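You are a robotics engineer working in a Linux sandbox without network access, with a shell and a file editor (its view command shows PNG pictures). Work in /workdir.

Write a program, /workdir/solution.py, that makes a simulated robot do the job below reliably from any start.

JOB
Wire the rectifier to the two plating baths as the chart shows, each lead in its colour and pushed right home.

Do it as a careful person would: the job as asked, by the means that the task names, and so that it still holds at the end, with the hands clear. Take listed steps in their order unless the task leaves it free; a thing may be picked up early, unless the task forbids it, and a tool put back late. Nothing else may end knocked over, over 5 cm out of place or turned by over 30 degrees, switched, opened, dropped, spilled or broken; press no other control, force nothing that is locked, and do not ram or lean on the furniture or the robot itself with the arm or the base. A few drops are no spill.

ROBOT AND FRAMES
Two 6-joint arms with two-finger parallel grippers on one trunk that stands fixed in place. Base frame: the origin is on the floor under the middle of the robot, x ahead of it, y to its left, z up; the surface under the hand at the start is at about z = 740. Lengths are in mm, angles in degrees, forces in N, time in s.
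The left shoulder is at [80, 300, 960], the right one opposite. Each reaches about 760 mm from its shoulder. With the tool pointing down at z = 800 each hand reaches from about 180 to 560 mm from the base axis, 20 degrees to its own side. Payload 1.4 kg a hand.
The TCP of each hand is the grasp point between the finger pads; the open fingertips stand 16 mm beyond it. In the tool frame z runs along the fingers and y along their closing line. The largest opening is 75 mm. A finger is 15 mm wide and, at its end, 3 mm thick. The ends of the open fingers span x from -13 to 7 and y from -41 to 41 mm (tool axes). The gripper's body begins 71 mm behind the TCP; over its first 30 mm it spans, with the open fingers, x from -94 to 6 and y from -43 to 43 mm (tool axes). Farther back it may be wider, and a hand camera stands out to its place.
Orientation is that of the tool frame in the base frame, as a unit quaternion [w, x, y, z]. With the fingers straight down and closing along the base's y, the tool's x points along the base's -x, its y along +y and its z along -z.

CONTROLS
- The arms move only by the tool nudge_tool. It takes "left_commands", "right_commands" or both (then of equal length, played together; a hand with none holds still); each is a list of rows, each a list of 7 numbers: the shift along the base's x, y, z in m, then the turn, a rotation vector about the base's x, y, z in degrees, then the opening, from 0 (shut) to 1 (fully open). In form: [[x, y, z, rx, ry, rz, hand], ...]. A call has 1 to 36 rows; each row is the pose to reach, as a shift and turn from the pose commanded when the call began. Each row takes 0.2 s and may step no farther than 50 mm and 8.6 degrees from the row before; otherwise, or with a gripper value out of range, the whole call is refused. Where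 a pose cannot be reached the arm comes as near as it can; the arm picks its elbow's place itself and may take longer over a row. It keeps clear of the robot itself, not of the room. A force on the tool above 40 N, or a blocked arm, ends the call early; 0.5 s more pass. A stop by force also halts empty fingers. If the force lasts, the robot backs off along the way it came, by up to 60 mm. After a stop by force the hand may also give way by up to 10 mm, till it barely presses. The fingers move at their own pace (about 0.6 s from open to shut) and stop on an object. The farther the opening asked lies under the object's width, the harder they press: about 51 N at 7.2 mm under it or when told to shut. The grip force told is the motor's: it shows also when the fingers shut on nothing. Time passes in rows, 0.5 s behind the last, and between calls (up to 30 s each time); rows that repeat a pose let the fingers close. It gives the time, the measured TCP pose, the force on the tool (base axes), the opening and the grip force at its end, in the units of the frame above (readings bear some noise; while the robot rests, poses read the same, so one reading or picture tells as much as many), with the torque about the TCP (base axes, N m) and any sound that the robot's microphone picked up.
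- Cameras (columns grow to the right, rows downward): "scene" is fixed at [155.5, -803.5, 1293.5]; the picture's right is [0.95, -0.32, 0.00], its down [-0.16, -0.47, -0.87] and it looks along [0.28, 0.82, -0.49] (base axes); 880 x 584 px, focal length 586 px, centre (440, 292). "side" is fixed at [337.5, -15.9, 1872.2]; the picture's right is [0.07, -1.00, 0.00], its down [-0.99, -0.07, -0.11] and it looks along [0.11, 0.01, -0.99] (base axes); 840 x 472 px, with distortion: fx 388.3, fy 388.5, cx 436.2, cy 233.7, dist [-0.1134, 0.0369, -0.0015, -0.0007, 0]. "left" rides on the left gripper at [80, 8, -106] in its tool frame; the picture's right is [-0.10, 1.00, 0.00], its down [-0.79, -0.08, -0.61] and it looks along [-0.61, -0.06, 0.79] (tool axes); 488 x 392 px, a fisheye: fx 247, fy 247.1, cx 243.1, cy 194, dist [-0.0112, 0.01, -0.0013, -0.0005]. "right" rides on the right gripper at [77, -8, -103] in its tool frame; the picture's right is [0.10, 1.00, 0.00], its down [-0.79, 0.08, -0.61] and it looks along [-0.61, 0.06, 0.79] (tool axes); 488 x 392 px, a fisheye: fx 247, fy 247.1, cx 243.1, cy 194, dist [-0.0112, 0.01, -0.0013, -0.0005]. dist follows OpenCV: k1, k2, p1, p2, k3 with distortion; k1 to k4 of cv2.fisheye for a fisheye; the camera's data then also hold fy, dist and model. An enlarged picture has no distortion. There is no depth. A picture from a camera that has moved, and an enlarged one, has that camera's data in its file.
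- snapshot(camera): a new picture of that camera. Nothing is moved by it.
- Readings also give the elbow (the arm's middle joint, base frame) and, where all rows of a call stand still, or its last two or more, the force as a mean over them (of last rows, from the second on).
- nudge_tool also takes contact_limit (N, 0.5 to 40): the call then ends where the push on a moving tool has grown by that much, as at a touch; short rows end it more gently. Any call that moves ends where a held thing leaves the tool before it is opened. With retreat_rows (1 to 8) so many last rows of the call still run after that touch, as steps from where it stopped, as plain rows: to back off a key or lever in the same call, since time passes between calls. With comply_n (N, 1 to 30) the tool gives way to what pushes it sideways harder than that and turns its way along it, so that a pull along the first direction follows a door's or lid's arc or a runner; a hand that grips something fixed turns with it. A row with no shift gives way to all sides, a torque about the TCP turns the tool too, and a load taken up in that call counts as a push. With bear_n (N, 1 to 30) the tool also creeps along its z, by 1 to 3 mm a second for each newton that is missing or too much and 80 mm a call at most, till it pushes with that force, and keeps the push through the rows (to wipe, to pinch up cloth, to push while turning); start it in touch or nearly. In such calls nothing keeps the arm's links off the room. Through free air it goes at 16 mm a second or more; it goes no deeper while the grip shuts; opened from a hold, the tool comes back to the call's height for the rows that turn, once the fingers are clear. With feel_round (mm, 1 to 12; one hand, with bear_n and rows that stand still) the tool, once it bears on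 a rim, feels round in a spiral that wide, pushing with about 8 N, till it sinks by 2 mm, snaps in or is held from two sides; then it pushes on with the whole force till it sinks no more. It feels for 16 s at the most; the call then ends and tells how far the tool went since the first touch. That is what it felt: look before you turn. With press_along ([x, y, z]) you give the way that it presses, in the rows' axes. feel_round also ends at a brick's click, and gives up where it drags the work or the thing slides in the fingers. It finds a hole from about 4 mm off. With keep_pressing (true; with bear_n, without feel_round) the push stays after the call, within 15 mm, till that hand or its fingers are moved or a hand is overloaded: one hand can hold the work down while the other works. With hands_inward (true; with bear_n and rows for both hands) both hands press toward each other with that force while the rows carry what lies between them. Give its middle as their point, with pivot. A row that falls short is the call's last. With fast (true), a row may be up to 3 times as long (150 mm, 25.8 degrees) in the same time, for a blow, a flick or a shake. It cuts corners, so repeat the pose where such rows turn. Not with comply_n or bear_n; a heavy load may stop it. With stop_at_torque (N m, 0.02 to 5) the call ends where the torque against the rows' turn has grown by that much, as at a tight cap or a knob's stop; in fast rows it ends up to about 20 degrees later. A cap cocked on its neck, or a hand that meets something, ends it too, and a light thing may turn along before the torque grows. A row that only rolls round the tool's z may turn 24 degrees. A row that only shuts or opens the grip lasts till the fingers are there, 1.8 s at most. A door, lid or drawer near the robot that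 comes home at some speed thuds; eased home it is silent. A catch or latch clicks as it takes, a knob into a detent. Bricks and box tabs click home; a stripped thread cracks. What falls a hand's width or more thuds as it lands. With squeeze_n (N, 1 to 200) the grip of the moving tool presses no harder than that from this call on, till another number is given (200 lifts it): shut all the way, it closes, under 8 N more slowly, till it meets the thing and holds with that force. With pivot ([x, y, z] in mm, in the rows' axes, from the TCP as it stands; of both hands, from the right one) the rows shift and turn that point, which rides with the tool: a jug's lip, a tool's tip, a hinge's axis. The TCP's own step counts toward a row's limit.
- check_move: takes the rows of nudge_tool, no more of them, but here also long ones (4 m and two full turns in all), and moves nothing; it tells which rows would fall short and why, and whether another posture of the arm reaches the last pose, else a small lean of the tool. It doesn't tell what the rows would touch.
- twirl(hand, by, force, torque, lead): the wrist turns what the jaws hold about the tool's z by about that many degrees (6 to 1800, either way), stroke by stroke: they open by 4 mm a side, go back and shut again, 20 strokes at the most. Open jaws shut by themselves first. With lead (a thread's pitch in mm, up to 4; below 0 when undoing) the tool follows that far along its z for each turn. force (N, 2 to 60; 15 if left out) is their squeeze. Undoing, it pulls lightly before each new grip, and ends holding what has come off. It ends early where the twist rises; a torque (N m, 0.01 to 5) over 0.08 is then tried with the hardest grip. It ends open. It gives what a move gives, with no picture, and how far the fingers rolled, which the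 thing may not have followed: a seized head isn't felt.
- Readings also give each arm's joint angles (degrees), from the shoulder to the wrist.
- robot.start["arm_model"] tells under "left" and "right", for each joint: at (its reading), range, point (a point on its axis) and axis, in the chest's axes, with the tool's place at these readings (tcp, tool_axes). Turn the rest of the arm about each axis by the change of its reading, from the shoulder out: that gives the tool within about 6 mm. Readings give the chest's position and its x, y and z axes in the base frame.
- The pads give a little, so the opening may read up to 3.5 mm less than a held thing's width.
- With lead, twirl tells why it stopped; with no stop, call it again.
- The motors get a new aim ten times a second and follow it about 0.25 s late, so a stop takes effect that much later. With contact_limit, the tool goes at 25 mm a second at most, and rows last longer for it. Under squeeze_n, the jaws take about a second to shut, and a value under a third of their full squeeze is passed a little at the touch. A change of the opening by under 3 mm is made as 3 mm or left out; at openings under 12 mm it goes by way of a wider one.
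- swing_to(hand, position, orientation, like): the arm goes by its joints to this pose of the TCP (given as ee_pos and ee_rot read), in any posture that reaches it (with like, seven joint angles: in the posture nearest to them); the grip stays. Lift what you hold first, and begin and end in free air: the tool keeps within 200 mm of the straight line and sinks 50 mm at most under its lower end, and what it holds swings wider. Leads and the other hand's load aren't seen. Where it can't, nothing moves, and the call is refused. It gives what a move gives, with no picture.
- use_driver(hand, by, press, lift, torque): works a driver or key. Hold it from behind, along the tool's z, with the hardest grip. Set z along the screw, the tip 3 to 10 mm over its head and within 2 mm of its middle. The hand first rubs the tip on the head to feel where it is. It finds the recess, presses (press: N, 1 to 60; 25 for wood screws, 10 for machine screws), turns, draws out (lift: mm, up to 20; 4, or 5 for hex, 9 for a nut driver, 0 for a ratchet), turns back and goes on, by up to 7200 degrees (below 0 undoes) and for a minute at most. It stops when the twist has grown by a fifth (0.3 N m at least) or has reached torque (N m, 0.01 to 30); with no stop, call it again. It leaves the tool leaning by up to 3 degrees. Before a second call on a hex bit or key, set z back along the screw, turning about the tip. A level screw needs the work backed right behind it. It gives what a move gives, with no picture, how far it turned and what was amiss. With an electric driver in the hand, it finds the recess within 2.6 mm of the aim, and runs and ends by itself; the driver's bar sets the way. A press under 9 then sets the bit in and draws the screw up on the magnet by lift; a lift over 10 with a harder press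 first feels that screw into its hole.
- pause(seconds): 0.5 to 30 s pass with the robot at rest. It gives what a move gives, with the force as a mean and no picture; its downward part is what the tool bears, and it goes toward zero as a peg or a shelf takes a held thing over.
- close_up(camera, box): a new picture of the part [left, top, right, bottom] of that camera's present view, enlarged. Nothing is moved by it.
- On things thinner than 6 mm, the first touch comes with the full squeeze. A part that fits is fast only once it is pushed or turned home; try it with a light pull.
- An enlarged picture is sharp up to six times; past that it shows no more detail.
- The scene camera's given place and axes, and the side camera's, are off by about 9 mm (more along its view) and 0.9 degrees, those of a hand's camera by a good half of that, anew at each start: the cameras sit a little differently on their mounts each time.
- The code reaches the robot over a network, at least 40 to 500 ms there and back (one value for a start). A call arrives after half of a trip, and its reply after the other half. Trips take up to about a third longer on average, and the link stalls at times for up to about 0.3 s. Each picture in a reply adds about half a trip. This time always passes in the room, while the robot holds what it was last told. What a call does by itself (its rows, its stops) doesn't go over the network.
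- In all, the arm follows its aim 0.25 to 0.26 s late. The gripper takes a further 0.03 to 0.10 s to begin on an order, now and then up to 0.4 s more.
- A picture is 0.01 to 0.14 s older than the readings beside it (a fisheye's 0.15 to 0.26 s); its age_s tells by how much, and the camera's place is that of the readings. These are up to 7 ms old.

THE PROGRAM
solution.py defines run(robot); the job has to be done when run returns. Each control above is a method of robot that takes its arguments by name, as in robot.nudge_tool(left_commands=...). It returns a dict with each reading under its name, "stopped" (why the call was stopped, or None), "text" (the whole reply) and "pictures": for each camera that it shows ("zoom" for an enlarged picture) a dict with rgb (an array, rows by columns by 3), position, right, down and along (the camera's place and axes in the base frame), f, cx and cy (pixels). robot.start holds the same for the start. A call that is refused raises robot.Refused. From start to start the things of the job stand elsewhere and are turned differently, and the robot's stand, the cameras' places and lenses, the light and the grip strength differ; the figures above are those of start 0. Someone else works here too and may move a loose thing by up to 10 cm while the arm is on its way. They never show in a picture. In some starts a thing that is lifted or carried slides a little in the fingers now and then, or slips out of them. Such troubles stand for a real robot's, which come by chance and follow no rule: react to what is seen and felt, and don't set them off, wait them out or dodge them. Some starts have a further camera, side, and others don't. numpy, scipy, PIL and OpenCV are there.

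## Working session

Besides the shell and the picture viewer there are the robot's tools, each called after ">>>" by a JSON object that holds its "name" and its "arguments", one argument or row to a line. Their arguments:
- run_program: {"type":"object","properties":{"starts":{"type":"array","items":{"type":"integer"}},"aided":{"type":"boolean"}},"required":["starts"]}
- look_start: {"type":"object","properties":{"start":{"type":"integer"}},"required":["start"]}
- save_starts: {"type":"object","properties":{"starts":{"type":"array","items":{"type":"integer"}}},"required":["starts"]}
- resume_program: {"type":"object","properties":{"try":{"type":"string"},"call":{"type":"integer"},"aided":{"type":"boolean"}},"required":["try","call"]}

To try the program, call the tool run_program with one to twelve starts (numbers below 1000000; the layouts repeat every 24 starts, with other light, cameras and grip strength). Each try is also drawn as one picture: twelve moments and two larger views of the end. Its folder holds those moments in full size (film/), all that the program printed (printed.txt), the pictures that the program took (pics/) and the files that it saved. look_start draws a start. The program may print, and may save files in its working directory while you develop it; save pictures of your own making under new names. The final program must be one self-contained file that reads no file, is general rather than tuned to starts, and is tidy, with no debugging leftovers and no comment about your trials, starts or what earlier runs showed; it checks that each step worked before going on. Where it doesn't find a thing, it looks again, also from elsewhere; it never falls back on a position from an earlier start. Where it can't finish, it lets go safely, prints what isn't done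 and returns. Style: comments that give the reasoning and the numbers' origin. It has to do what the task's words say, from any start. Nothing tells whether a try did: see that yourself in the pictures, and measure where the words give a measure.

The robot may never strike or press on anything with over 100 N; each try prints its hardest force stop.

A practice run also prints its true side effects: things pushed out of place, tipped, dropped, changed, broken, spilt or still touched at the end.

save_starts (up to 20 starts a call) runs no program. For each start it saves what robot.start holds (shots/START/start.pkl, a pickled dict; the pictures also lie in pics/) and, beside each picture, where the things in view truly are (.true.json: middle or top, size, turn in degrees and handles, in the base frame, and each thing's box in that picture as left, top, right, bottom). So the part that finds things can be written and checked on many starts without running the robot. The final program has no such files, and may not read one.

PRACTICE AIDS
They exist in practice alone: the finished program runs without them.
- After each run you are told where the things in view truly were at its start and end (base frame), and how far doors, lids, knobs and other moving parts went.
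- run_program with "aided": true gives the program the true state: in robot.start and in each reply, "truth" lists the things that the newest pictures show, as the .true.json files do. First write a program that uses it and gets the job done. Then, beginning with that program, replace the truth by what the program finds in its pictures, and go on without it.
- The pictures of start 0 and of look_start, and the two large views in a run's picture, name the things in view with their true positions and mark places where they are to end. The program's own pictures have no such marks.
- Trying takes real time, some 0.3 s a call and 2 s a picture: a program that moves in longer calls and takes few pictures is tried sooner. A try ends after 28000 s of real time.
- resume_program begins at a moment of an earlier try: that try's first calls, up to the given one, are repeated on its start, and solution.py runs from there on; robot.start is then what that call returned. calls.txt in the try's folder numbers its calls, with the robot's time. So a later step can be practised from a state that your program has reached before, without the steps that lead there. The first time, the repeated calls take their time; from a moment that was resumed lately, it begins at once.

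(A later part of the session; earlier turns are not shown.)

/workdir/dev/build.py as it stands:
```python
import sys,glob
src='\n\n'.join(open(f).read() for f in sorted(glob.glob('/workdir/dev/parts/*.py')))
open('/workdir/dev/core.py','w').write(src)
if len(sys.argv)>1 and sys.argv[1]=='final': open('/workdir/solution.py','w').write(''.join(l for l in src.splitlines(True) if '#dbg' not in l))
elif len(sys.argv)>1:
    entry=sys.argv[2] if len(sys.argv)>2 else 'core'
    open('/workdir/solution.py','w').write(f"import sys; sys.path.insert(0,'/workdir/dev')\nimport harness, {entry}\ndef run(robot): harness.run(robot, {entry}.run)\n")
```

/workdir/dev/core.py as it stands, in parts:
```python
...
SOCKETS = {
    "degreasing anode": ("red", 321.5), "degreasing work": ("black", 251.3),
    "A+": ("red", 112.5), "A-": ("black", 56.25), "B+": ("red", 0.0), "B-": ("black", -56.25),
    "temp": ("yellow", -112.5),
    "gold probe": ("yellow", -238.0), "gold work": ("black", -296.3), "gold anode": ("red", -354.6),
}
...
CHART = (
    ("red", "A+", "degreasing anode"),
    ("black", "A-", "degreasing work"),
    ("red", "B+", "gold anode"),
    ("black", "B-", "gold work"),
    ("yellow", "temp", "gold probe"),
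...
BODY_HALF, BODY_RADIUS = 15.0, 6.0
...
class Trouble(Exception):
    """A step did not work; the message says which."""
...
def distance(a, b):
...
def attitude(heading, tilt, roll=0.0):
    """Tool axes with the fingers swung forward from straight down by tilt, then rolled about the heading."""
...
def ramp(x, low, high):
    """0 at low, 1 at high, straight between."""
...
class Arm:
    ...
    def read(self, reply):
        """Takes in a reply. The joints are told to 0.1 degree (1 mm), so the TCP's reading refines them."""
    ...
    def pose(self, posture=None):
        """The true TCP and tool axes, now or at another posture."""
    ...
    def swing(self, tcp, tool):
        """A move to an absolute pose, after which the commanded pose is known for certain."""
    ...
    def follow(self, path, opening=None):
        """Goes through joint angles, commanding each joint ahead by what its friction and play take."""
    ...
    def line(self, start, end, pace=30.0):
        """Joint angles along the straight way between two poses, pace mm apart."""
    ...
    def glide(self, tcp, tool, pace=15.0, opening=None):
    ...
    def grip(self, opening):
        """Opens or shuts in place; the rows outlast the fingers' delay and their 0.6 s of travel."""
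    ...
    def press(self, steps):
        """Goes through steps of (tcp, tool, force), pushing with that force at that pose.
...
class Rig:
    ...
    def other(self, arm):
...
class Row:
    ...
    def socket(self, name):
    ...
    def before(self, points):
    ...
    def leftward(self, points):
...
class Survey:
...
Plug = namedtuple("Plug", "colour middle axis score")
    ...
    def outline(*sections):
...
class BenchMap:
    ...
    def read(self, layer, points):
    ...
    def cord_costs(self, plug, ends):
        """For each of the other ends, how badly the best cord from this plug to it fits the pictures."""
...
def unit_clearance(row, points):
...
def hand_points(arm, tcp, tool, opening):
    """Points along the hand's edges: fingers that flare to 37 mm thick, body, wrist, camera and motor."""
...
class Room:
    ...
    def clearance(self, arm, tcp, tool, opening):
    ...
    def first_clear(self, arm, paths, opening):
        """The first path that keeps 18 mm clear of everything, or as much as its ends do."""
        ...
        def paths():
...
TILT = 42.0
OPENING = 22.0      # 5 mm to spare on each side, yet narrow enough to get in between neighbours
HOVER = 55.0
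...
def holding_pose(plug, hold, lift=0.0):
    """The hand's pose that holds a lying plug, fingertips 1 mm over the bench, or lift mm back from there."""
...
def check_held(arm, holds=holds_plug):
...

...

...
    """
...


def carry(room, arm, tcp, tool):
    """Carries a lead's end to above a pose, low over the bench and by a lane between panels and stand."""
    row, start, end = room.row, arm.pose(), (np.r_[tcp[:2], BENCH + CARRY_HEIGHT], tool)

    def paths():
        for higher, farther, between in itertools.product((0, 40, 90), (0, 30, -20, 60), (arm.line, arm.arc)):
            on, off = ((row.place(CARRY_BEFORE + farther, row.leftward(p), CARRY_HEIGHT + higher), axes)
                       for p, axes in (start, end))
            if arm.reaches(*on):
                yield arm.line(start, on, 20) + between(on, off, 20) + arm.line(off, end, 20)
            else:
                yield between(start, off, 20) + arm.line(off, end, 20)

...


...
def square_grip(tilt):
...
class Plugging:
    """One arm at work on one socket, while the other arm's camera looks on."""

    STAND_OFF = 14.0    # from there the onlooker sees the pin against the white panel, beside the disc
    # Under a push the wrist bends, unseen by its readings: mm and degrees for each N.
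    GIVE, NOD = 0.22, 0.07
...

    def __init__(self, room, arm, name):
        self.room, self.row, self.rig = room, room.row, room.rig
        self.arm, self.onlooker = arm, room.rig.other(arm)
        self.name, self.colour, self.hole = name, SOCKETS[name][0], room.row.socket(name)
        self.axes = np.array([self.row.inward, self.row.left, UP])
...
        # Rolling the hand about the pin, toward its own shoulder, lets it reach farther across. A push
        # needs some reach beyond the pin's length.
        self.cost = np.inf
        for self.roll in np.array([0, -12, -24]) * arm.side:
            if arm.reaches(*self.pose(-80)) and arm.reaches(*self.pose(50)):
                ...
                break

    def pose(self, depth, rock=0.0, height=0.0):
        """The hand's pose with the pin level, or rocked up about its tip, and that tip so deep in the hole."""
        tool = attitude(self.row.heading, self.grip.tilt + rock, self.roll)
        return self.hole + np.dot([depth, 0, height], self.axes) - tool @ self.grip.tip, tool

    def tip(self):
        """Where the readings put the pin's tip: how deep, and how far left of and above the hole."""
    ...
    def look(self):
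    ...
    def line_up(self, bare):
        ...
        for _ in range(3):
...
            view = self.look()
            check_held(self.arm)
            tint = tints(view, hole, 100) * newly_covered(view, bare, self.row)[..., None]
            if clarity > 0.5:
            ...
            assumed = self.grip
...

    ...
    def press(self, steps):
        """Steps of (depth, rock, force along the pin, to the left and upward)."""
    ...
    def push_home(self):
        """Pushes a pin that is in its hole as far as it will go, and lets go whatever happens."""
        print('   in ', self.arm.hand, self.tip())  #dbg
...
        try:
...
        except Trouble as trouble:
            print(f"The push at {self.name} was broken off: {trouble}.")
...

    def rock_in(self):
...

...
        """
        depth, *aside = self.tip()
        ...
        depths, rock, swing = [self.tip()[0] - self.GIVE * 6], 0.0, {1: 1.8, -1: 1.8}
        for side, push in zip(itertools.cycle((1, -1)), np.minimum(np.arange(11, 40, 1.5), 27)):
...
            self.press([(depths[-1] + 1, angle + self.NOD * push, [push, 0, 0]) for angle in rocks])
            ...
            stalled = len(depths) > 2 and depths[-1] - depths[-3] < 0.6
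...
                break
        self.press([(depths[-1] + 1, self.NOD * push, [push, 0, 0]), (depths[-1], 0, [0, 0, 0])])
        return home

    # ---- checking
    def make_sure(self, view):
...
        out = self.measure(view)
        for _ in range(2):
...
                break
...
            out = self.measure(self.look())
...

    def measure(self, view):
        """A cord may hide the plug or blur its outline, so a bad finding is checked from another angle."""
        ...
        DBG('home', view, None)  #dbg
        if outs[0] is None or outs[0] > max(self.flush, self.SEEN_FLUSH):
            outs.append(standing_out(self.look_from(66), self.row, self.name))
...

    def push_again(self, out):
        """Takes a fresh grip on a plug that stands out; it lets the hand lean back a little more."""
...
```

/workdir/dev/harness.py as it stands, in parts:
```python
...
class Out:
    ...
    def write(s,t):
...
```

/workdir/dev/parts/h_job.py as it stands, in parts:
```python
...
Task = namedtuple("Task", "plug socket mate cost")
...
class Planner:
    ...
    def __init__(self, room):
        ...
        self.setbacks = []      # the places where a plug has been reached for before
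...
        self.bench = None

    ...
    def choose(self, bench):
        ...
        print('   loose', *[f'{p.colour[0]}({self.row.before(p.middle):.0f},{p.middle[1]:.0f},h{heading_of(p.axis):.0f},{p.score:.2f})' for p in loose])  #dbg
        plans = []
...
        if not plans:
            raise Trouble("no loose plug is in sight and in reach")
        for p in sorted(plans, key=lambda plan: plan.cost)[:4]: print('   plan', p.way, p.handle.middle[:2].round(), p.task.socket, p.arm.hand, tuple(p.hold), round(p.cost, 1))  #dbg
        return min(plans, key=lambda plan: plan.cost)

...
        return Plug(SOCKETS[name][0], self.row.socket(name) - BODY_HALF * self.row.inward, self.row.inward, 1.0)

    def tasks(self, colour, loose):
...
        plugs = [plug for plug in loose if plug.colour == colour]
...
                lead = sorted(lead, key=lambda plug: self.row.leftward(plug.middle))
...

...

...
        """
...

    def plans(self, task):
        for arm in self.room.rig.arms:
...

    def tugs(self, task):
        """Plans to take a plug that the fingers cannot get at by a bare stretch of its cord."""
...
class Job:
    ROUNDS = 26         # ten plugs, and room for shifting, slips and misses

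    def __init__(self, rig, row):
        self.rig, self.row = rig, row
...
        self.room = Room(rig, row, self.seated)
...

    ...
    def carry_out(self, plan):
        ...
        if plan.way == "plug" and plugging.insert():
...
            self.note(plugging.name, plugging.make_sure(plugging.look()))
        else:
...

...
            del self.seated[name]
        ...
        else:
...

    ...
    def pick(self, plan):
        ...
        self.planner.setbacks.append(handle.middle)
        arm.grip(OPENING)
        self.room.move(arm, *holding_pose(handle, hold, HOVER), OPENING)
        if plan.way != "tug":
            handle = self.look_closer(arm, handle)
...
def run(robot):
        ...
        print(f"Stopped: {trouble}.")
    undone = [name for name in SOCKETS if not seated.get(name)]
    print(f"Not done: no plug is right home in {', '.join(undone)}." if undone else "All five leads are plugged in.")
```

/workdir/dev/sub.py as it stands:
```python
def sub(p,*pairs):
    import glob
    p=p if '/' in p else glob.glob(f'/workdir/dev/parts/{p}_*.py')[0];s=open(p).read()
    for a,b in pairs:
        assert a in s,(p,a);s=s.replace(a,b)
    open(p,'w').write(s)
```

```bash
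cd /workdir/dev && python3 - <<'E'
from sub import sub
sub('g',('''    def pose(self, depth, rock=0j, height=0.0):
        """The hand's pose with the pin's tip so deep in the hole. The pin is rocked up by the real part of
        rock and to the left by its imaginary part."""
        tool = attitude(self.row.heading + rock.imag, self.grip.tilt + rock.real, self.roll)
''','''    def pose(self, depth, rock=0.0, height=0.0):
        """The hand's pose with the pin level, or rocked up about its tip, and that tip so deep in the hole."""
        tool = attitude(self.row.heading, self.grip.tilt + rock, self.roll)
'''),
('''    FLUSH = 0.8         # twice the scatter of standing_out
''','''    # A plug is home if it is seen to stand out by less than twice the scatter of that measure. If it
    # was also felt to go home, it may seem out by as much as a cord behind it can falsify its outline.
    SEEN_FLUSH, FELT_FLUSH = 0.8, 2.0
'''),
('''        self.grip = square_grip(TILT)
        # Rolling''','''        self.grip, self.flush = square_grip(TILT), self.SEEN_FLUSH
        # Rolling'''),
('''            self.arm.glide(*self.pose(-self.STAND_OFF), 8)
            view = self.look()
''','''            lead_along(self.arm, self.arm.line(self.arm.pose(), self.pose(-self.STAND_OFF), 8))
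            view = self.look()
'''),
('''        print('   in ', self.arm.hand, self.tip())  #dbg
        try:
            self.rock_in()
''','''        print('   in ', self.arm.hand, self.tip())  #dbg
        self.flush = -np.inf
        try:
            self.flush = self.FELT_FLUSH if self.rock_in() else self.flush
'''),
('''        """The pin slides freely for 13 mm. Beyond, it jams unless true to a degree, so it is rocked.

        Each stroke pushes a little harder, and swings as far as the last one on that side found to be
        free. The snap comes 3 mm short of home, so the strokes go on until a pair of them gains nothing.
        """''','''        """True once the plug is felt to be home.

        The pin slides freely for 12 mm. The rest is a tight fit, where it is rocked a little so that it
        cannot jam. Each stroke pushes harder, and swings as far as the last one on that side found to be
        free. The snap comes short of home, so the strokes go on until a pair of them gains nothing.
        """'''),
('''np.minimum(np.arange(11, 31, 1.5), 24)):
            rocks = np.linspace(rock, side * swing[side], 6)[1:]''','''np.minimum(np.arange(11, 40, 1.5), 27)):
            rocks = np.linspace(rock, side * swing[side], 5)[1:]'''),
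('''            cramped = self.room.clearance(self.arm, *self.pose(depths[-1]), 12) < 1
            if cramped or stalled and (self.rig.snapped or begun_in and push > 19):
                break
        self.press([(depths[-1] + 1, self.NOD * push, [push, 0, 0]), (depths[-1], 0, [0, 0, 0])])
''','''            home = stalled and (self.rig.snapped and push > 15 or begun_in and push > 22)
            if home or unit_clearance(self.row, hand_points(self.arm, *self.pose(depths[-1]), 12)).min() < 1:
                break
        self.press([(depths[-1] + 1, self.NOD * push, [push, 0, 0]), (depths[-1], 0, [0, 0, 0])])
        return home
'''),
('''        """By how much the plug stands out in the end, after up to two more pushes; None if it is not in."""
        out = self.measure(view)
        for _ in range(2):
            if out is None or out < self.FLUSH:
                break
            self.push_again(out)
            out = self.measure(self.look())
        return out
''','''        """Whether the plug is right home, after up to two more pushes; None if it is not in at all."""
        out = self.measure(view)
        for _ in range(2):
            if out is None or out < self.flush:
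                break
            self.push_again(max(out, 0.0))
            out = self.measure(self.look())
        return None if out is None else out < self.flush
'''),
("outs[0] > self.FLUSH:","outs[0] > max(self.flush, self.SEEN_FLUSH):"))

sub('f',('''def carry(room, arm, tcp, tool):''','''def lead_along(arm, path):
    """Follows a path with a lead in the hand, in stretches short enough to notice a snag in time.

    The arm gives way by 3 mm for each N, so a cord that goes taut gets 20 N at the most.
    """
    places = [arm.pose()[0]] + [arm.pose((q, 0))[0] for q in path]
    back, first = [arm.posture.q] + path, 0
    for last in range(1, len(path) + 1):
        if last == len(path) or distance(places[first], places[last + 1]) > 62:
            arm.follow(path[first:last])
            check_held(arm, lambda arm: arm.width > 1)
            print('   lag', round(distance(arm.pose()[0], places[last]), 1)) if distance(arm.pose()[0], places[last]) > 6 else 0  #dbg
            if distance(arm.pose()[0], places[last]) > 14:
                arm.follow(back[max(0, first - 1):last][::-1])
                raise Trouble("the lead is caught on something")
            first = last


def carry(room, arm, tcp, tool):'''),
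("    arm.follow(room.first_clear(arm, paths(), arm.width))","    lead_along(arm, room.first_clear(arm, paths(), arm.width))"),
("between(on, off, 22)","between(on, off, 20)"),("between(start, off, 22)","between(start, off, 20)"))

s=open('parts/h_job.py').read()
a=s.index('        tasks = [task for colour in COLOURS');b=s.index('    def plans(self, task):')
s=s[:a]+'''        plans = []
        for task in (task for colour in COLOURS for task in self.tasks(colour, loose)):
            direct = list(self.plans(task))
            plans += direct if any(plan.cost < task.cost + 14 for plan in direct) else direct + list(self.tugs(task))
        if not plans:
            raise Trouble("no loose plug is in sight and in reach")
        for p in sorted(plans, key=lambda plan: plan.cost)[:4]: print('   plan', p.way, p.handle.middle[:2].round(), p.task.socket, p.arm.hand, tuple(p.hold), round(p.cost, 1))  #dbg
        return min(plans, key=lambda plan: plan.cost)

    def plug_in(self, name):
        return Plug(SOCKETS[name][0], self.row.socket(name) - BODY_HALF * self.row.inward, self.row.inward, 1.0)

    def tasks(self, colour, loose):
        """What may be done next with the leads of a colour."""
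        lines = sorted((sorted(line[1:], key=lambda name: SOCKETS[name][1]) for line in CHART
                        if line[0] == colour and not set(line[1:]) <= set(self.seated)),
                       key=lambda line: SOCKETS[line[0]][1])
        fresh = [line for line in lines if not set(line) & set(self.seated)]
        begun = {b: self.plug_in(a) for line in lines for a, b in (line, line[::-1]) if a in self.seated}
        plugs = [plug for plug in loose if plug.colour == colour]
        ends = plugs + list(begun.values())
        leads, doubt = self.pair_up(colour, plugs, ends) if len(lines) > 1 else ([ends] * (len(ends) == 2), 0)
        # The lead farther right takes the line farther right, and so do its ends, so that cords do not cross.
        choices = []
        for lead in sorted(leads, key=lambda lead: sum(self.row.leftward(plug.middle) for plug in lead)):
            rest = [(lead[0], name, end) for name, end in begun.items() if lead[1] is end]
            if not rest and fresh:
                lead = sorted(lead, key=lambda plug: self.row.leftward(plug.middle))
                rest = zip(lead, fresh.pop(0), lead[::-1])
            choices += rest
        return [Task(plug, name, mate, doubt + self.lateness(plug, name, loose)) for plug, name, mate in choices]

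    def lateness(self, plug, name, loose):
        """The reasons to leave an end till later.

        A lead with both ends in is a loop, which catches any plug that is carried out of it. So the ends
        for the rectifier, which must cross the bench, all go first, and those near the panels before
        others are laid over them. A plug in a socket also bars the hand from plugs that lie under it.
        """
        barred = any(other is not plug and self.row.before(other.middle) < 75
                     and abs(self.row.leftward(other.middle) - SOCKETS[name][1]) < 80 for other in loose)
        return 14 * any(name == line[2] for line in CHART) + self.row.before(plug.middle) / 25 + 16 * barred

    def pair_up(self, colour, plugs, ends):
        """Which ends of two leads of one colour belong together, and how much doubt there is of it."""
        traced = {}
        for i, plug in enumerate(plugs):
            for j, cost in enumerate(self.bench.cord_costs(plug, ends)):
                traced.setdefault((min(i, j), max(i, j)), []).append(cost)
        costs = {}
        for (i, j), both_ways in traced.items():
            # Two ends that were one lead, and have hardly stirred since, are likely to be one still.
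            stir = min((distance(ends[i].middle, a) + distance(ends[j].middle, b)
                        for lead in self.last_seen.get(colour, []) for a, b in (lead, lead[::-1])), default=0)
            if i != j:
                costs[i, j] = np.mean(both_ways) + 4 * np.log1p(stir / 10)
        options = [[a, b] for a, b in itertools.combinations(costs, 2) if len({*a, *b}) == 4]
        options = sorted((sum(map(costs.get, option)), option)
                         for option in options or [[pair] for pair in costs if costs[pair] < 25])
        print('   pairs', colour, {k: (round(float(np.mean(traced[k]))), round(float(v))) for k, v in costs.items()}, [round(float(o[0])) for o in options])  #dbg
        if not options:
            return [], 0
        leads = [[ends[k] for k in pair] for pair in options[0][1]]
        doubt = 30 * ramp(options[1][0] - options[0][0], 15, 0) if len(options) > 1 else 0
        if len(leads) == 2 and not doubt:
            self.last_seen[colour] = np.array([[plug.middle for plug in lead] for lead in leads])
        return leads, doubt

    def moved(self, plug, place):
        """Keeps track of an end that the robot itself has moved."""
        if plug.colour in self.last_seen:
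            ends = self.last_seen[plug.colour]
            ends[np.linalg.norm(ends - plug.middle, axis=-1) < 5] = place

'''+s[b:]
open('parts/h_job.py','w').write(s)
sub('h',('''        self.last_seen = {}
''','''        self.last_seen = {}     # for each colour with two leads, where the ends of each were
'''),
("        self.seated = {}    # the sockets that have their plug, and by how much it was seen to stand out","        self.seated = {}    # the sockets that have their plug, and whether it is right home"),
('''            self.seated[plugging.name] = np.inf
''','''            self.seated[plugging.name] = False
            self.planner.moved(plan.task.plug, self.planner.plug_in(plugging.name).middle)
'''),
('''    def note(self, name, out):
        if out is None:''','''    def note(self, name, home):
        if home is None:'''),
('''            self.seated[name] = out
            print(f"The {SOCKETS[name][0]} plug is " + ("home" if out < Plugging.FLUSH else f"{out:.1f} mm short of home") + f" in {name}.")''',
'''            self.seated[name] = home
            print(f"The {SOCKETS[name][0]} plug is {'home' if home else 'short of home'} in {name}.")'''),
("if seated.get(name, np.inf) >= Plugging.FLUSH]","if not seated.get(name)]"),
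('''        arm.grip(OPENING)
        arm.glide(*holding_pose(spot, hold, HOVER))''','''        arm.grip(OPENING)
        self.planner.moved(plan.task.plug, spot.middle)
        arm.glide(*holding_pose(spot, hold, HOVER))'''),
("ROUNDS = 22 ","ROUNDS = 26 "))
E
cd .. && python3 dev/build.py dev && sed -i "s/a.follow=lambda path,o=None:setattr(a,'posture',Posture(path\[-1\],0))/a.follow=lambda path,o=None,a=a:setattr(a,'posture',Posture(path[-1],0))/" dev/ev3.py && python3 dev/ev3.py | grep -v ": 10"
```

```text
0: [198,-221,h-108>gold a SHIFT0,0] [55,308,h112>temp -21,-8] 10 1.8s
2: [212,-188,h-97>gold w 14,-23] 8 1.1s
3: [17,-414,h-87>gold a 7,23] 10 1.6s
7: [148,265,h107>degrea -14,16] 10 1.5s
10: [88,-263,h-104>gold a 21,0] [12,-166,h-85>A+ 21,30] 10 1.6s
12: [36,-229,h-94>gold a 14,23] [-6,430,h78>degrea -14,-30] 10 1.7s
14: [255,-287,h-125>gold w 21,-30] [33,196,h100>temp -7,-23] 10 1.6s
20: [252,226,h84>degrea -7,30] [168,-239,h-105>gold p 21,-16] 10 2.3s
22: [9,383,h77>degrea TUG-20,0] 10 1.7s
```

>>> {"name": "run_program", "arguments": {
  "starts": [0,3,10,12,22,13,20,2],
  "aided": true
}}

```text
start 0: the program ran to its end; ended at 1455 s after 909 calls; force stops 1, the hardest at 40 N; side effects: none; picture: runs/027_start0/film.png
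truly, at the start (base frame, mm): red lead middle [512.0, 157.0, 743.0]; red plug middle [503.0, 406.0, 746.0], turned 156.0 degrees; red plug middle [505.0, -95.0, 746.0], turned -1.0 degrees; black lead middle [378.0, 120.0, 742.0]; black plug middle [388.0, 352.0, 746.0], turned 152.0 degrees; black plug middle [337.0, -119.0, 746.0], turned 95.0 degrees; yellow lead middle [501.0, 70.0, 743.0]; yellow plug middle [483.0, 312.0, 746.0], turned -31.0 degrees; yellow plug middle [484.0, -179.0, 746.0], turned 113.0 degrees; black lead middle [316.0, -136.0, 742.0]; black plug middle [289.0, 115.0, 746.0], turned 88.0 degrees; black plug middle [342.0, -387.0, 746.0], turned 78.0 degrees; red lead middle [383.0, 16.0, 743.0]; red plug middle [299.0, 231.0, 746.0], turned 28.0 degrees; red plug middle [342.0, -223.0, 746.0], turned 71.0 degrees
truly, at the end (base frame, mm): red lead middle [424.0, -90.0, 759.0]; red plug middle [427.0, -275.0, 753.0], turned 96.0 degrees; red plug middle [529.0, 112.0, 785.0], turned 99.0 degrees; black lead middle [427.0, 108.0, 758.0]; black plug middle [529.0, 250.0, 785.0], turned -43.0 degrees; black plug middle [529.0, 56.0, 785.0], turned 107.0 degrees; yellow lead middle [463.0, -98.0, 765.0]; yellow plug middle [529.0, -112.0, 785.0], turned 90.0 degrees; yellow plug middle [529.0, -237.0, 785.0], turned 120.0 degrees; black lead middle [436.0, -140.0, 758.0]; black plug middle [529.0, -56.0, 785.0], turned 61.0 degrees; black plug middle [529.0, -295.0, 785.0], turned -157.0 degrees; red lead middle [469.0, 132.0, 777.0]; red plug middle [529.0, 0.0, 785.0], turned -63.0 degrees; red plug middle [529.0, 320.0, 785.0], turned -90.0 degrees

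start 3: the program ran to its end; ended at 862 s after 546 calls; force stops 0; side effects: none; picture: runs/027_start3/film.png
truly, at the start (base frame, mm): red lead middle [416.0, 55.0, 742.0]; red plug middle [441.0, 306.0, 746.0], turned 100.0 degrees; red plug middle [396.0, -196.0, 746.0], turned 13.0 degrees; black lead middle [337.0, 125.0, 743.0]; black plug middle [376.0, 362.0, 746.0], turned 169.0 degrees; black plug middle [293.0, -114.0, 746.0], turned 161.0 degrees; yellow lead middle [329.0, 26.0, 742.0]; yellow plug middle [323.0, 278.0, 746.0], turned 95.0 degrees; yellow plug middle [335.0, -226.0, 746.0], turned 100.0 degrees; black lead middle [254.0, -150.0, 742.0]; black plug middle [258.0, 102.0, 746.0], turned 83.0 degrees; black plug middle [250.0, -402.0, 746.0], turned 71.0 degrees; red lead middle [453.0, -168.0, 742.0]; red plug middle [435.0, 83.0, 746.0], turned 105.0 degrees; red plug middle [473.0, -419.0, 746.0], turned 82.0 degrees
truly, at the end (base frame, mm): red lead middle [359.0, 195.0, 760.0]; red plug middle [479.0, 320.0, 785.0], turned 176.0 degrees; red plug middle [479.0, 112.0, 785.0], turned -170.0 degrees; black lead middle [371.0, 115.0, 760.0]; black plug middle [479.0, 250.0, 785.0], turned 2.0 degrees; black plug middle [479.0, 56.0, 785.0], turned 97.0 degrees; yellow lead middle [404.0, -97.0, 767.0]; yellow plug middle [479.0, -112.0, 785.0], turned -50.0 degrees; yellow plug middle [479.0, -237.0, 785.0], turned 85.0 degrees; black lead middle [357.0, -183.0, 760.0]; black plug middle [479.0, -56.0, 785.0], turned -78.0 degrees; black plug middle [479.0, -295.0, 785.0], turned 87.0 degrees; red lead middle [390.0, -185.0, 758.0]; red plug middle [479.0, 0.0, 785.0], turned -68.0 degrees; red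 plug middle [479.0, -353.0, 785.0], turned -16.0 degrees

start 10: the program ran to its end; ended at 1608 s after 858 calls; force stops 0; side effects: none; picture: runs/027_start10/film.png
truly, at the start (base frame, mm): red lead middle [447.0, 75.0, 743.0]; red plug middle [354.0, 308.0, 746.0], turned 98.0 degrees; red plug middle [527.0, -163.0, 746.0], turned 10.0 degrees; black lead middle [378.0, 52.0, 743.0]; black plug middle [429.0, 298.0, 746.0], turned 87.0 degrees; black plug middle [333.0, -196.0, 746.0], turned 39.0 degrees; yellow lead middle [477.0, -43.0, 742.0]; yellow plug middle [420.0, 198.0, 749.0], turned -175.0 degrees; yellow plug middle [517.0, -290.0, 746.0], turned 26.0 degrees; black lead middle [317.0, -277.0, 742.0]; black plug middle [299.0, -25.0, 746.0], turned 85.0 degrees; black plug middle [334.0, -528.0, 746.0], turned 77.0 degrees; red lead middle [492.0, -12.0, 743.0]; red plug middle [516.0, 238.0, 746.0], turned 113.0 degrees; red plug middle [451.0, -261.0, 746.0], turned 6.0 degrees
truly, at the end (base frame, mm): red lead middle [468.0, 93.0, 778.0]; red plug middle [529.0, 270.0, 785.0], turned -102.0 degrees; red plug middle [529.0, 62.0, 785.0], turned 95.0 degrees; black lead middle [447.0, 55.0, 764.0]; black plug middle [529.0, 200.0, 785.0], turned -16.0 degrees; black plug middle [529.0, 6.0, 785.0], turned 95.0 degrees; yellow lead middle [464.0, -144.0, 767.0]; yellow plug middle [529.0, -162.0, 785.0], turned 84.0 degrees; yellow plug middle [529.0, -287.0, 785.0], turned 106.0 degrees; black lead middle [407.0, -231.0, 760.0]; black plug middle [529.0, -106.0, 785.0], turned -73.0 degrees; black plug middle [529.0, -345.0, 785.0], turned 163.0 degrees; red lead middle [436.0, -229.0, 758.0]; red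 plug middle [529.0, -50.0, 785.0], turned -32.0 degrees; red plug middle [529.0, -403.0, 785.0], turned -163.0 degrees

start 12: the program ran to its end; ended at 1070 s after 577 calls; force stops 0; side effects: none; picture: runs/027_start12/film.png
truly, at the start (base frame, mm): red lead middle [501.0, 179.0, 742.0]; red plug middle [547.0, 425.0, 746.0], turned 4.0 degrees; red plug middle [453.0, -67.0, 746.0], turned 11.0 degrees; black lead middle [348.0, 92.0, 743.0]; black plug middle [354.0, 344.0, 746.0], turned -61.0 degrees; black plug middle [331.0, -160.0, 746.0], turned -99.0 degrees; yellow lead middle [481.0, -103.0, 742.0]; yellow plug middle [518.0, 144.0, 746.0], turned -19.0 degrees; yellow plug middle [442.0, -349.0, 746.0], turned -9.0 degrees; black lead middle [352.0, -183.0, 742.0]; black plug middle [287.0, 61.0, 746.0], turned 168.0 degrees; black plug middle [416.0, -427.0, 746.0], turned 91.0 degrees; red lead middle [489.0, 12.0, 744.0]; red plug middle [484.0, 264.0, 746.0], turned -39.0 degrees; red plug middle [503.0, -239.0, 746.0], turned 28.0 degrees
truly, at the end (base frame, mm): red lead middle [404.0, 207.0, 760.0]; red plug middle [529.0, 320.0, 785.0], turned -33.0 degrees; red plug middle [529.0, 112.0, 785.0], turned 172.0 degrees; black lead middle [402.0, 143.0, 761.0]; black plug middle [529.0, 250.0, 785.0], turned 0.0 degrees; black plug middle [529.0, 56.0, 785.0], turned -170.0 degrees; yellow lead middle [474.0, -155.0, 758.0]; yellow plug middle [529.0, -112.0, 785.0], turned -174.0 degrees; yellow plug middle [529.0, -237.0, 785.0], turned 15.0 degrees; black lead middle [407.0, -181.0, 761.0]; black plug middle [529.0, -56.0, 785.0], turned -67.0 degrees; black plug middle [529.0, -295.0, 785.0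], turned 0.0 degrees; red lead middle [454.0, -160.0, 761.0]; red plug middle [529.0, 0.0, 785.0], turned 42.0 degrees; red plug middle [529.0, -353.0, 785.0], turned -8.0 degrees

start 22: the program ran to its end; ended at 993 s after 606 calls; force stops 0; side effects: none; picture: runs/027_start22/film.png
truly, at the start (base frame, mm): red lead middle [440.0, 135.0, 742.0]; red plug middle [481.0, 384.0, 746.0], turned 68.0 degrees; red plug middle [389.0, -112.0, 746.0], turned 69.0 degrees; black lead middle [262.0, 76.0, 742.0]; black plug middle [233.0, 327.0, 746.0], turned 90.0 degrees; black plug middle [291.0, -174.0, 746.0], turned 79.0 degrees; yellow lead middle [419.0, -75.0, 742.0]; yellow plug middle [467.0, 172.0, 746.0], turned 21.0 degrees; yellow plug middle [368.0, -321.0, 746.0], turned 103.0 degrees; black lead middle [241.0, -59.0, 742.0]; black plug middle [236.0, 193.0, 746.0], turned 85.0 degrees; black plug middle [246.0, -311.0, 746.0], turned 73.0 degrees; red lead middle [362.0, 3.0, 743.0]; red plug middle [311.0, 249.0, 746.0], turned 66.0 degrees; red plug middle [409.0, -245.0, 746.0], turned -79.0 degrees
truly, at the end (base frame, mm): red lead middle [355.0, 253.0, 761.0]; red plug middle [479.0, 370.0, 785.0], turned -45.0 degrees; red plug middle [479.0, 162.0, 785.0], turned -175.0 degrees; black lead middle [353.0, 190.0, 761.0]; black plug middle [479.0, 300.0, 785.0], turned -14.0 degrees; black plug middle [479.0, 106.0, 785.0], turned 153.0 degrees; yellow lead middle [427.0, -119.0, 759.0]; yellow plug middle [479.0, -62.0, 785.0], turned -35.0 degrees; yellow plug middle [479.0, -187.0, 785.0], turned 161.0 degrees; black lead middle [357.0, -131.0, 760.0]; black plug middle [479.0, -6.0, 785.0], turned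 47.0 degrees; black plug middle [479.0, -245.0, 785.0], turned 89.0 degrees; red lead middle [389.0, -130.0, 763.0]; red plug middle [479.0, 50.0, 785.0], turned -24.0 degrees; red plug middle [479.0, -303.0, 785.0], turned 152.0 degrees

start 13: the program ran to its end; ended at 1225 s after 654 calls; force stops 0; side effects: none; picture: runs/027_start13/film.png
truly, at the start (base frame, mm): red lead middle [397.0, -34.0, 742.0]; red plug middle [405.0, 217.0, 746.0], turned 52.0 degrees; red plug middle [394.0, -284.0, 746.0], turned -63.0 degrees; black lead middle [370.0, 72.0, 743.0]; black plug middle [346.0, 323.0, 746.0], turned 99.0 degrees; black plug middle [398.0, -178.0, 746.0], turned -78.0 degrees; yellow lead middle [333.0, -5.0, 743.0]; yellow plug middle [317.0, 247.0, 746.0], turned 105.0 degrees; yellow plug middle [364.0, -253.0, 746.0], turned -74.0 degrees; black lead middle [235.0, -119.0, 742.0]; black plug middle [244.0, 133.0, 746.0], turned 82.0 degrees; black plug middle [226.0, -371.0, 746.0], turned 70.0 degrees; red lead middle [351.0, -124.0, 743.0]; red plug middle [341.0, 127.0, 748.0], turned -175.0 degrees; red plug middle [363.0, -375.0, 746.0], turned 18.0 degrees
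truly, at the end (base frame, mm): red lead middle [424.0, 139.0, 778.0]; red plug middle [479.0, 320.0, 785.0], turned -89.0 degrees; red plug middle [479.0, 112.0, 785.0], turned 96.0 degrees; black lead middle [401.0, 96.0, 764.0]; black plug middle [479.0, 250.0, 785.0], turned 124.0 degrees; black plug middle [479.0, 56.0, 785.0], turned -114.0 degrees; yellow lead middle [351.0, -193.0, 759.0]; yellow plug middle [479.0, -112.0, 785.0], turned 1.0 degrees; yellow plug middle [479.0, -237.0, 785.0], turned -135.0 degrees; black lead middle [356.0, -181.0, 762.0]; black plug middle [479.0, -56.0, 785.0], turned 39.0 degrees; black plug middle [479.0, -295.0, 785.0], turned -1.0 degrees; red lead middle [402.0, -160.0, 764.0]; red plug middle [479.0, 0.0, 785.0], turned 90.0 degrees; red plug middle [479.0, -353.0, 785.0], turned -153.0 degrees

start 20: the program ran to its end; ended at 1862 s after 1144 calls; force stops 0; side effects: none; picture: runs/027_start20/film.png
truly, at the start (base frame, mm): red lead middle [411.0, 117.0, 743.0]; red plug middle [405.0, 368.0, 746.0], turned 62.0 degrees; red plug middle [420.0, -135.0, 746.0], turned -88.0 degrees; black lead middle [253.0, -21.0, 742.0]; black plug middle [239.0, 229.0, 746.0], turned 58.0 degrees; black plug middle [298.0, -267.0, 746.0], turned 56.0 degrees; yellow lead middle [356.0, 8.0, 742.0]; yellow plug middle [365.0, 260.0, 746.0], turned 91.0 degrees; yellow plug middle [321.0, -242.0, 746.0], turned 76.0 degrees; black lead middle [257.0, -119.0, 743.0]; black plug middle [268.0, 132.0, 746.0], turned 42.0 degrees; black plug middle [246.0, -369.0, 746.0], turned -159.0 degrees; red lead middle [389.0, -131.0, 742.0]; red plug middle [445.0, 114.0, 746.0], turned -108.0 degrees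; red plug middle [332.0, -376.0, 746.0], turned 14.0 degrees
truly, at the end (base frame, mm): red lead middle [360.0, 191.0, 760.0]; red plug middle [479.0, 320.0, 785.0], turned -136.0 degrees; red plug middle [479.0, 112.0, 785.0], turned 167.0 degrees; black lead middle [352.0, 141.0, 761.0]; black plug middle [479.0, 250.0, 785.0], turned 160.0 degrees; black plug middle [479.0, 56.0, 785.0], turned -177.0 degrees; yellow lead middle [426.0, -143.0, 755.0]; yellow plug middle [479.0, -112.0, 785.0], turned -6.0 degrees; yellow plug middle [479.0, -237.0, 785.0], turned 103.0 degrees; black lead middle [357.0, -181.0, 761.0]; black plug middle [479.0, -56.0, 785.0], turned 78.0 degrees; black plug middle [479.0, -295.0, 785.0], turned -7.0 degrees; red lead middle [407.0, -180.0, 759.0]; red plug middle [479.0, 0.0, 785.0], turned 90.0 degrees; red plug middle [479.0, -353.0, 785.0], turned -140.0 degrees

start 2: the program ran to its end; ended at 903 s after 570 calls; force stops 0; side effects: none; picture: runs/027_start2/film.png
truly, at the start (base frame, mm): red lead middle [449.0, 2.0, 742.0]; red plug middle [441.0, 254.0, 746.0], turned 100.0 degrees; red plug middle [457.0, -250.0, 746.0], turned 70.0 degrees; black lead middle [358.0, 53.0, 742.0]; black plug middle [389.0, 303.0, 746.0], turned 77.0 degrees; black plug middle [327.0, -197.0, 746.0], turned 65.0 degrees; yellow lead middle [405.0, -40.0, 742.0]; yellow plug middle [407.0, 212.0, 746.0], turned 89.0 degrees; yellow plug middle [403.0, -292.0, 746.0], turned 89.0 degrees; black lead middle [306.0, -84.0, 742.0]; black plug middle [312.0, 168.0, 746.0], turned 82.0 degrees; black plug middle [300.0, -336.0, 746.0], turned 71.0 degrees; red lead middle [413.0, -262.0, 743.0];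 red plug middle [397.0, -10.0, 746.0], turned -86.0 degrees; red plug middle [427.0, -513.0, 746.0], turned 66.0 degrees
truly, at the end (base frame, mm): red lead middle [472.0, 133.0, 756.0]; red plug middle [529.0, 270.0, 785.0], turned 163.0 degrees; red plug middle [529.0, 62.0, 785.0], turned 89.0 degrees; black lead middle [402.0, 91.0, 761.0]; black plug middle [529.0, 200.0, 785.0], turned -56.0 degrees; black plug middle [529.0, 6.0, 785.0], turned 131.0 degrees; yellow lead middle [460.0, -172.0, 759.0]; yellow plug middle [529.0, -162.0, 785.0], turned -155.0 degrees; yellow plug middle [529.0, -287.0, 785.0], turned 90.0 degrees; black lead middle [407.0, -231.0, 761.0]; black plug middle [529.0, -106.0, 785.0], turned -35.0 degrees; black plug middle [529.0, -345.0, 785.0], turned 21.0 degrees; red lead middle [436.0, -230.0, 759.0]; red plug middle [529.0, -50.0, 785.0], turned -36.0 degrees; red plug middle [529.0, -403.0, 785.0], turned -90.0 degrees
```

```bash
cd /workdir && python3 dev/chk.py 027
```

```text
027_start0 home 8 laid 2 lined 9 sways 4 F 15 12 17 14 15 14 18 17 12 |  909 wall 2143 cpu 164
      105    > stopped in row 4 (left hand): the arm was blocked; the commanded pose is now the measured one
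      125    > stopped in row 4 (left hand): the arm was blocked; the commanded pose is now the measured one
      145    > stopped in row 4 (left hand): the arm was blocked; the commanded pose is now the measured one
      149 The red plug is short of home in A+.
      238    > stopped in row 4 (right hand): the force on the tool passed its limit at 40 N (the readings are from after the stop); th
      549 Starting this step over: the lead is caught on something.
      571 Starting this step over: the right hand has no proper hold (opening 14.8 mm).
      590 Starting this step over: the left hand has no proper hold (opening 1.2 mm).
      611 Starting this step over: the right hand has no proper hold (opening 15.1 mm).
      631 Starting this step over: the right hand has no proper hold (opening 15.4 mm).
      655 Starting this step over: the right hand has no proper hold (opening 15.4 mm).
      675 Starting this step over: the right hand has no proper hold (opening 15.4 mm).
      696 Starting this step over: the left hand has no proper hold (opening 0.0 mm).
      716 Starting this step over: the right hand has no proper hold (opening 15.4 mm).
      731 Starting this step over: the red plug is not where it was seen.
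      745 Starting this step over: the red plug is not where it was seen.
      759 Starting this step over: the red plug is not where it was seen.
      857 Starting this step over: the lead is caught on something.
      879 Starting this step over: the right hand has no proper hold (opening 15.7 mm).
      902 Starting this step over: the lead is caught on something.
      909 Not done: no plug is right home in A+, gold anode.
027_start2 home 20 laid 2 lined 10 sways 2 F 15 14 18 12 20 12 14 12 12 15 |  570 wall 1155 cpu 112
027_start3 home 20 laid 0 lined 10 sways 4 F 17 15 18 12 15 12 14 14 15 18 |  546 wall 1183 cpu 103
027_start10 home 14 laid 1 lined 10 sways 2 F 14 18 12 15 12 15 12 17 12 15 |  858 wall 2100 cpu 183
       77 Starting this step over: the right hand has no proper hold (opening 0.0 mm).
       95    > stopped in row 1 (left hand): the held thing left the tool; the commanded pose is now the measured one
       95 Starting this step over: the left hand's move ended early (stopped in row 1 (left hand): the held thing left the tool; the co
      116 Starting this step over: the right hand has no proper hold (opening 0.0 mm).
      181 Starting this step over: the right hand has no proper hold (opening 0.0 mm).
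      226    > stopped in row 4 (right hand): the arm was blocked; the commanded pose is now the measured one
      246    > stopped in row 4 (right hand): the arm was blocked; the commanded pose is now the measured one
      263    > stopped in row 4 (right hand): the arm was blocked; the commanded pose is now the measured one
      267 The yellow plug is short of home in gold probe.
      367    > stopped in row 4 (right hand): the arm was blocked; the commanded pose is now the measured one
      384    > stopped in row 4 (right hand): the arm was blocked; the commanded pose is now the measured one
      399    > stopped in row 4 (right hand): the arm was blocked; the commanded pose is now the measured one
      403 The yellow plug is short of home in temp.
      439    > stopped in row 4 (right hand): the arm was blocked; the commanded pose is now the measured one
      452    > stopped in row 4 (right hand): the arm was blocked; the commanded pose is now the measured one
      467    > stopped in row 4 (right hand): the arm was blocked; the commanded pose is now the measured one
      471 The black plug is short of home in B-.
      489 Starting this step over: the right hand has no proper hold (opening 0.0 mm).
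      508 Starting this step over: the lead is caught on something.
      549    > stopped in row 4 (right hand): the arm was blocked; the commanded pose is now the measured one
      562    > stopped in row 5 (right hand): the arm was blocked; the commanded pose is now the measured one
      573    > stopped in row 5 (right hand): the arm was blocked; the commanded pose is now the measured one
      577 The red plug is short of home in gold anode.
      599 Starting this step over: the right hand has no proper hold (opening 0.0 mm).
      632    > stopped in row 4 (right hand): the arm was blocked; the commanded pose is now the measured one
      649    > stopped in row 4 (right hand): the arm was blocked; the commanded pose is now the measured one
      663    > stopped in row 4 (right hand): the arm was blocked; the commanded pose is now the measured one
      667 The red plug is short of home in B+.
      746    > stopped in row 4 (right hand): the arm was blocked; the commanded pose is now the measured one
      757    > stopped in row 5 (right hand): the arm was blocked; the commanded pose is now the measured one
      772    > stopped in row 4 (right hand): the arm was blocked; the commanded pose is now the measured one
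      776 The black plug is short of home in gold work.
027_start12 home 19 laid 0 lined 10 sways 0 F 12 15 12 14 14 15 14 15 15 21 |  577 wall 1276 cpu 107
      495    > stopped in row 4 (left hand): the arm was blocked; the commanded pose is now the measured one
      515    > stopped in row 4 (left hand): the arm was blocked; the commanded pose is now the measured one
      535    > stopped in row 4 (left hand): the arm was blocked; the commanded pose is now the measured one
      539 The black plug is short of home in degreasing work.
027_start13 home 18 laid 0 lined 10 sways 6 F 15 14 15 18 21 14 17 14 |  654 wall 1708 cpu 106
      357    > stopped in row 4 (left hand): the arm was blocked; the commanded pose is now the measured one
      376    > stopped in row 4 (left hand): the arm was blocked; the commanded pose is now the measured one
      380 The red plug is short of home in degreasing anode.
      526    > stopped in row 4 (left hand): the arm was blocked; the commanded pose is now the measured one
      544    > stopped in row 4 (left hand): the arm was blocked; the commanded pose is now the measured one
      548 The black plug is short of home in degreasing work.
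027_start20 home 42 laid 1 lined 10 sways 3 F 15 15 12 17 17 14 | 1144 wall 2070 cpu 135
       97    > stopped in row 4 (right hand): the arm was blocked; the commanded pose is now the measured one
      113    > stopped in row 4 (right hand): the arm was blocked; the commanded pose is now the measured one
      139 The red plug is short of home in B+.
      232    > stopped in row 4 (right hand): the arm was blocked; the commanded pose is now the measured one
      253    > stopped in row 4 (right hand): the arm was blocked; the commanded pose is now the measured one
      269    > stopped in row 5 (right hand): the arm was blocked; the commanded pose is now the measured one
      276 The yellow plug is short of home in temp.
      363    > stopped in row 4 (right hand): the arm was blocked; the commanded pose is now the measured one
      374    > stopped in row 5 (right hand): the arm was blocked; the commanded pose is now the measured one
      389    > stopped in row 4 (right hand): the arm was blocked; the commanded pose is now the measured one
      393 The black plug is short of home in B-.
      490    > stopped in row 4 (right hand): the arm was blocked; the commanded pose is now the measured one
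      507    > stopped in row 4 (right hand): the arm was blocked; the commanded pose is now the measured one
      511 The red plug is short of home in gold anode.
      546    > stopped in row 5 (right hand): the arm was blocked; the commanded pose is now the measured one
      581    > stopped in row 5 (right hand): the arm was blocked; the commanded pose is now the measured one
      588 The yellow plug is short of home in gold probe.
      645    > stopped in row 4 (right hand): the arm was blocked; the commanded pose is now the measured one
      659    > stopped in row 4 (right hand): the arm was blocked; the commanded pose is now the measured one
      663 The black plug is short of home in gold work.
      789    > stopped in row 5 (right hand): the arm was blocked; the commanded pose is now the measured one
      805    > stopped in row 4 (right hand): the arm was blocked; the commanded pose is now the measured one
      812 The yellow plug is short of home in temp.
      815 Starting this step over: the left hand has no place to look on from.
      896    > stopped in row 5 (right hand): the arm was blocked; the commanded pose is now the measured one
      903 The yellow plug is short of home in temp.
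      906 Starting this step over: the left hand has no place to look on from.
      966    > stopped in row 5 (right hand): the arm was blocked; the commanded pose is now the measured one
      983    > stopped in row 4 (right hand): the arm was blocked; the commanded pose is now the measured one
      990 The yellow plug is short of home in temp.
      993 Starting this step over: the left hand has no place to look on from.
     1058    > stopped in row 4 (right hand): the arm was blocked; the commanded pose is now the measured one
     1072    > stopped in row 5 (right hand): the arm was blocked; the commanded pose is now the measured one
     1079 The yellow plug is short of home in temp.
     1082 Starting this step over: the left hand has no place to look on from.
027_start22 home 19 laid 1 lined 10 sways 3 F 15 12 12 15 15 17 17 17 17 20 |  606 wall 1253 cpu 109
      526    > stopped in row 4 (left hand): the arm was blocked; the commanded pose is now the measured one
      545    > stopped in row 4 (left hand): the arm was blocked; the commanded pose is now the measured one
      564    > stopped in row 4 (left hand): the arm was blocked; the commanded pose is now the measured one
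      568 The black plug is short of home in degreasing work.
```

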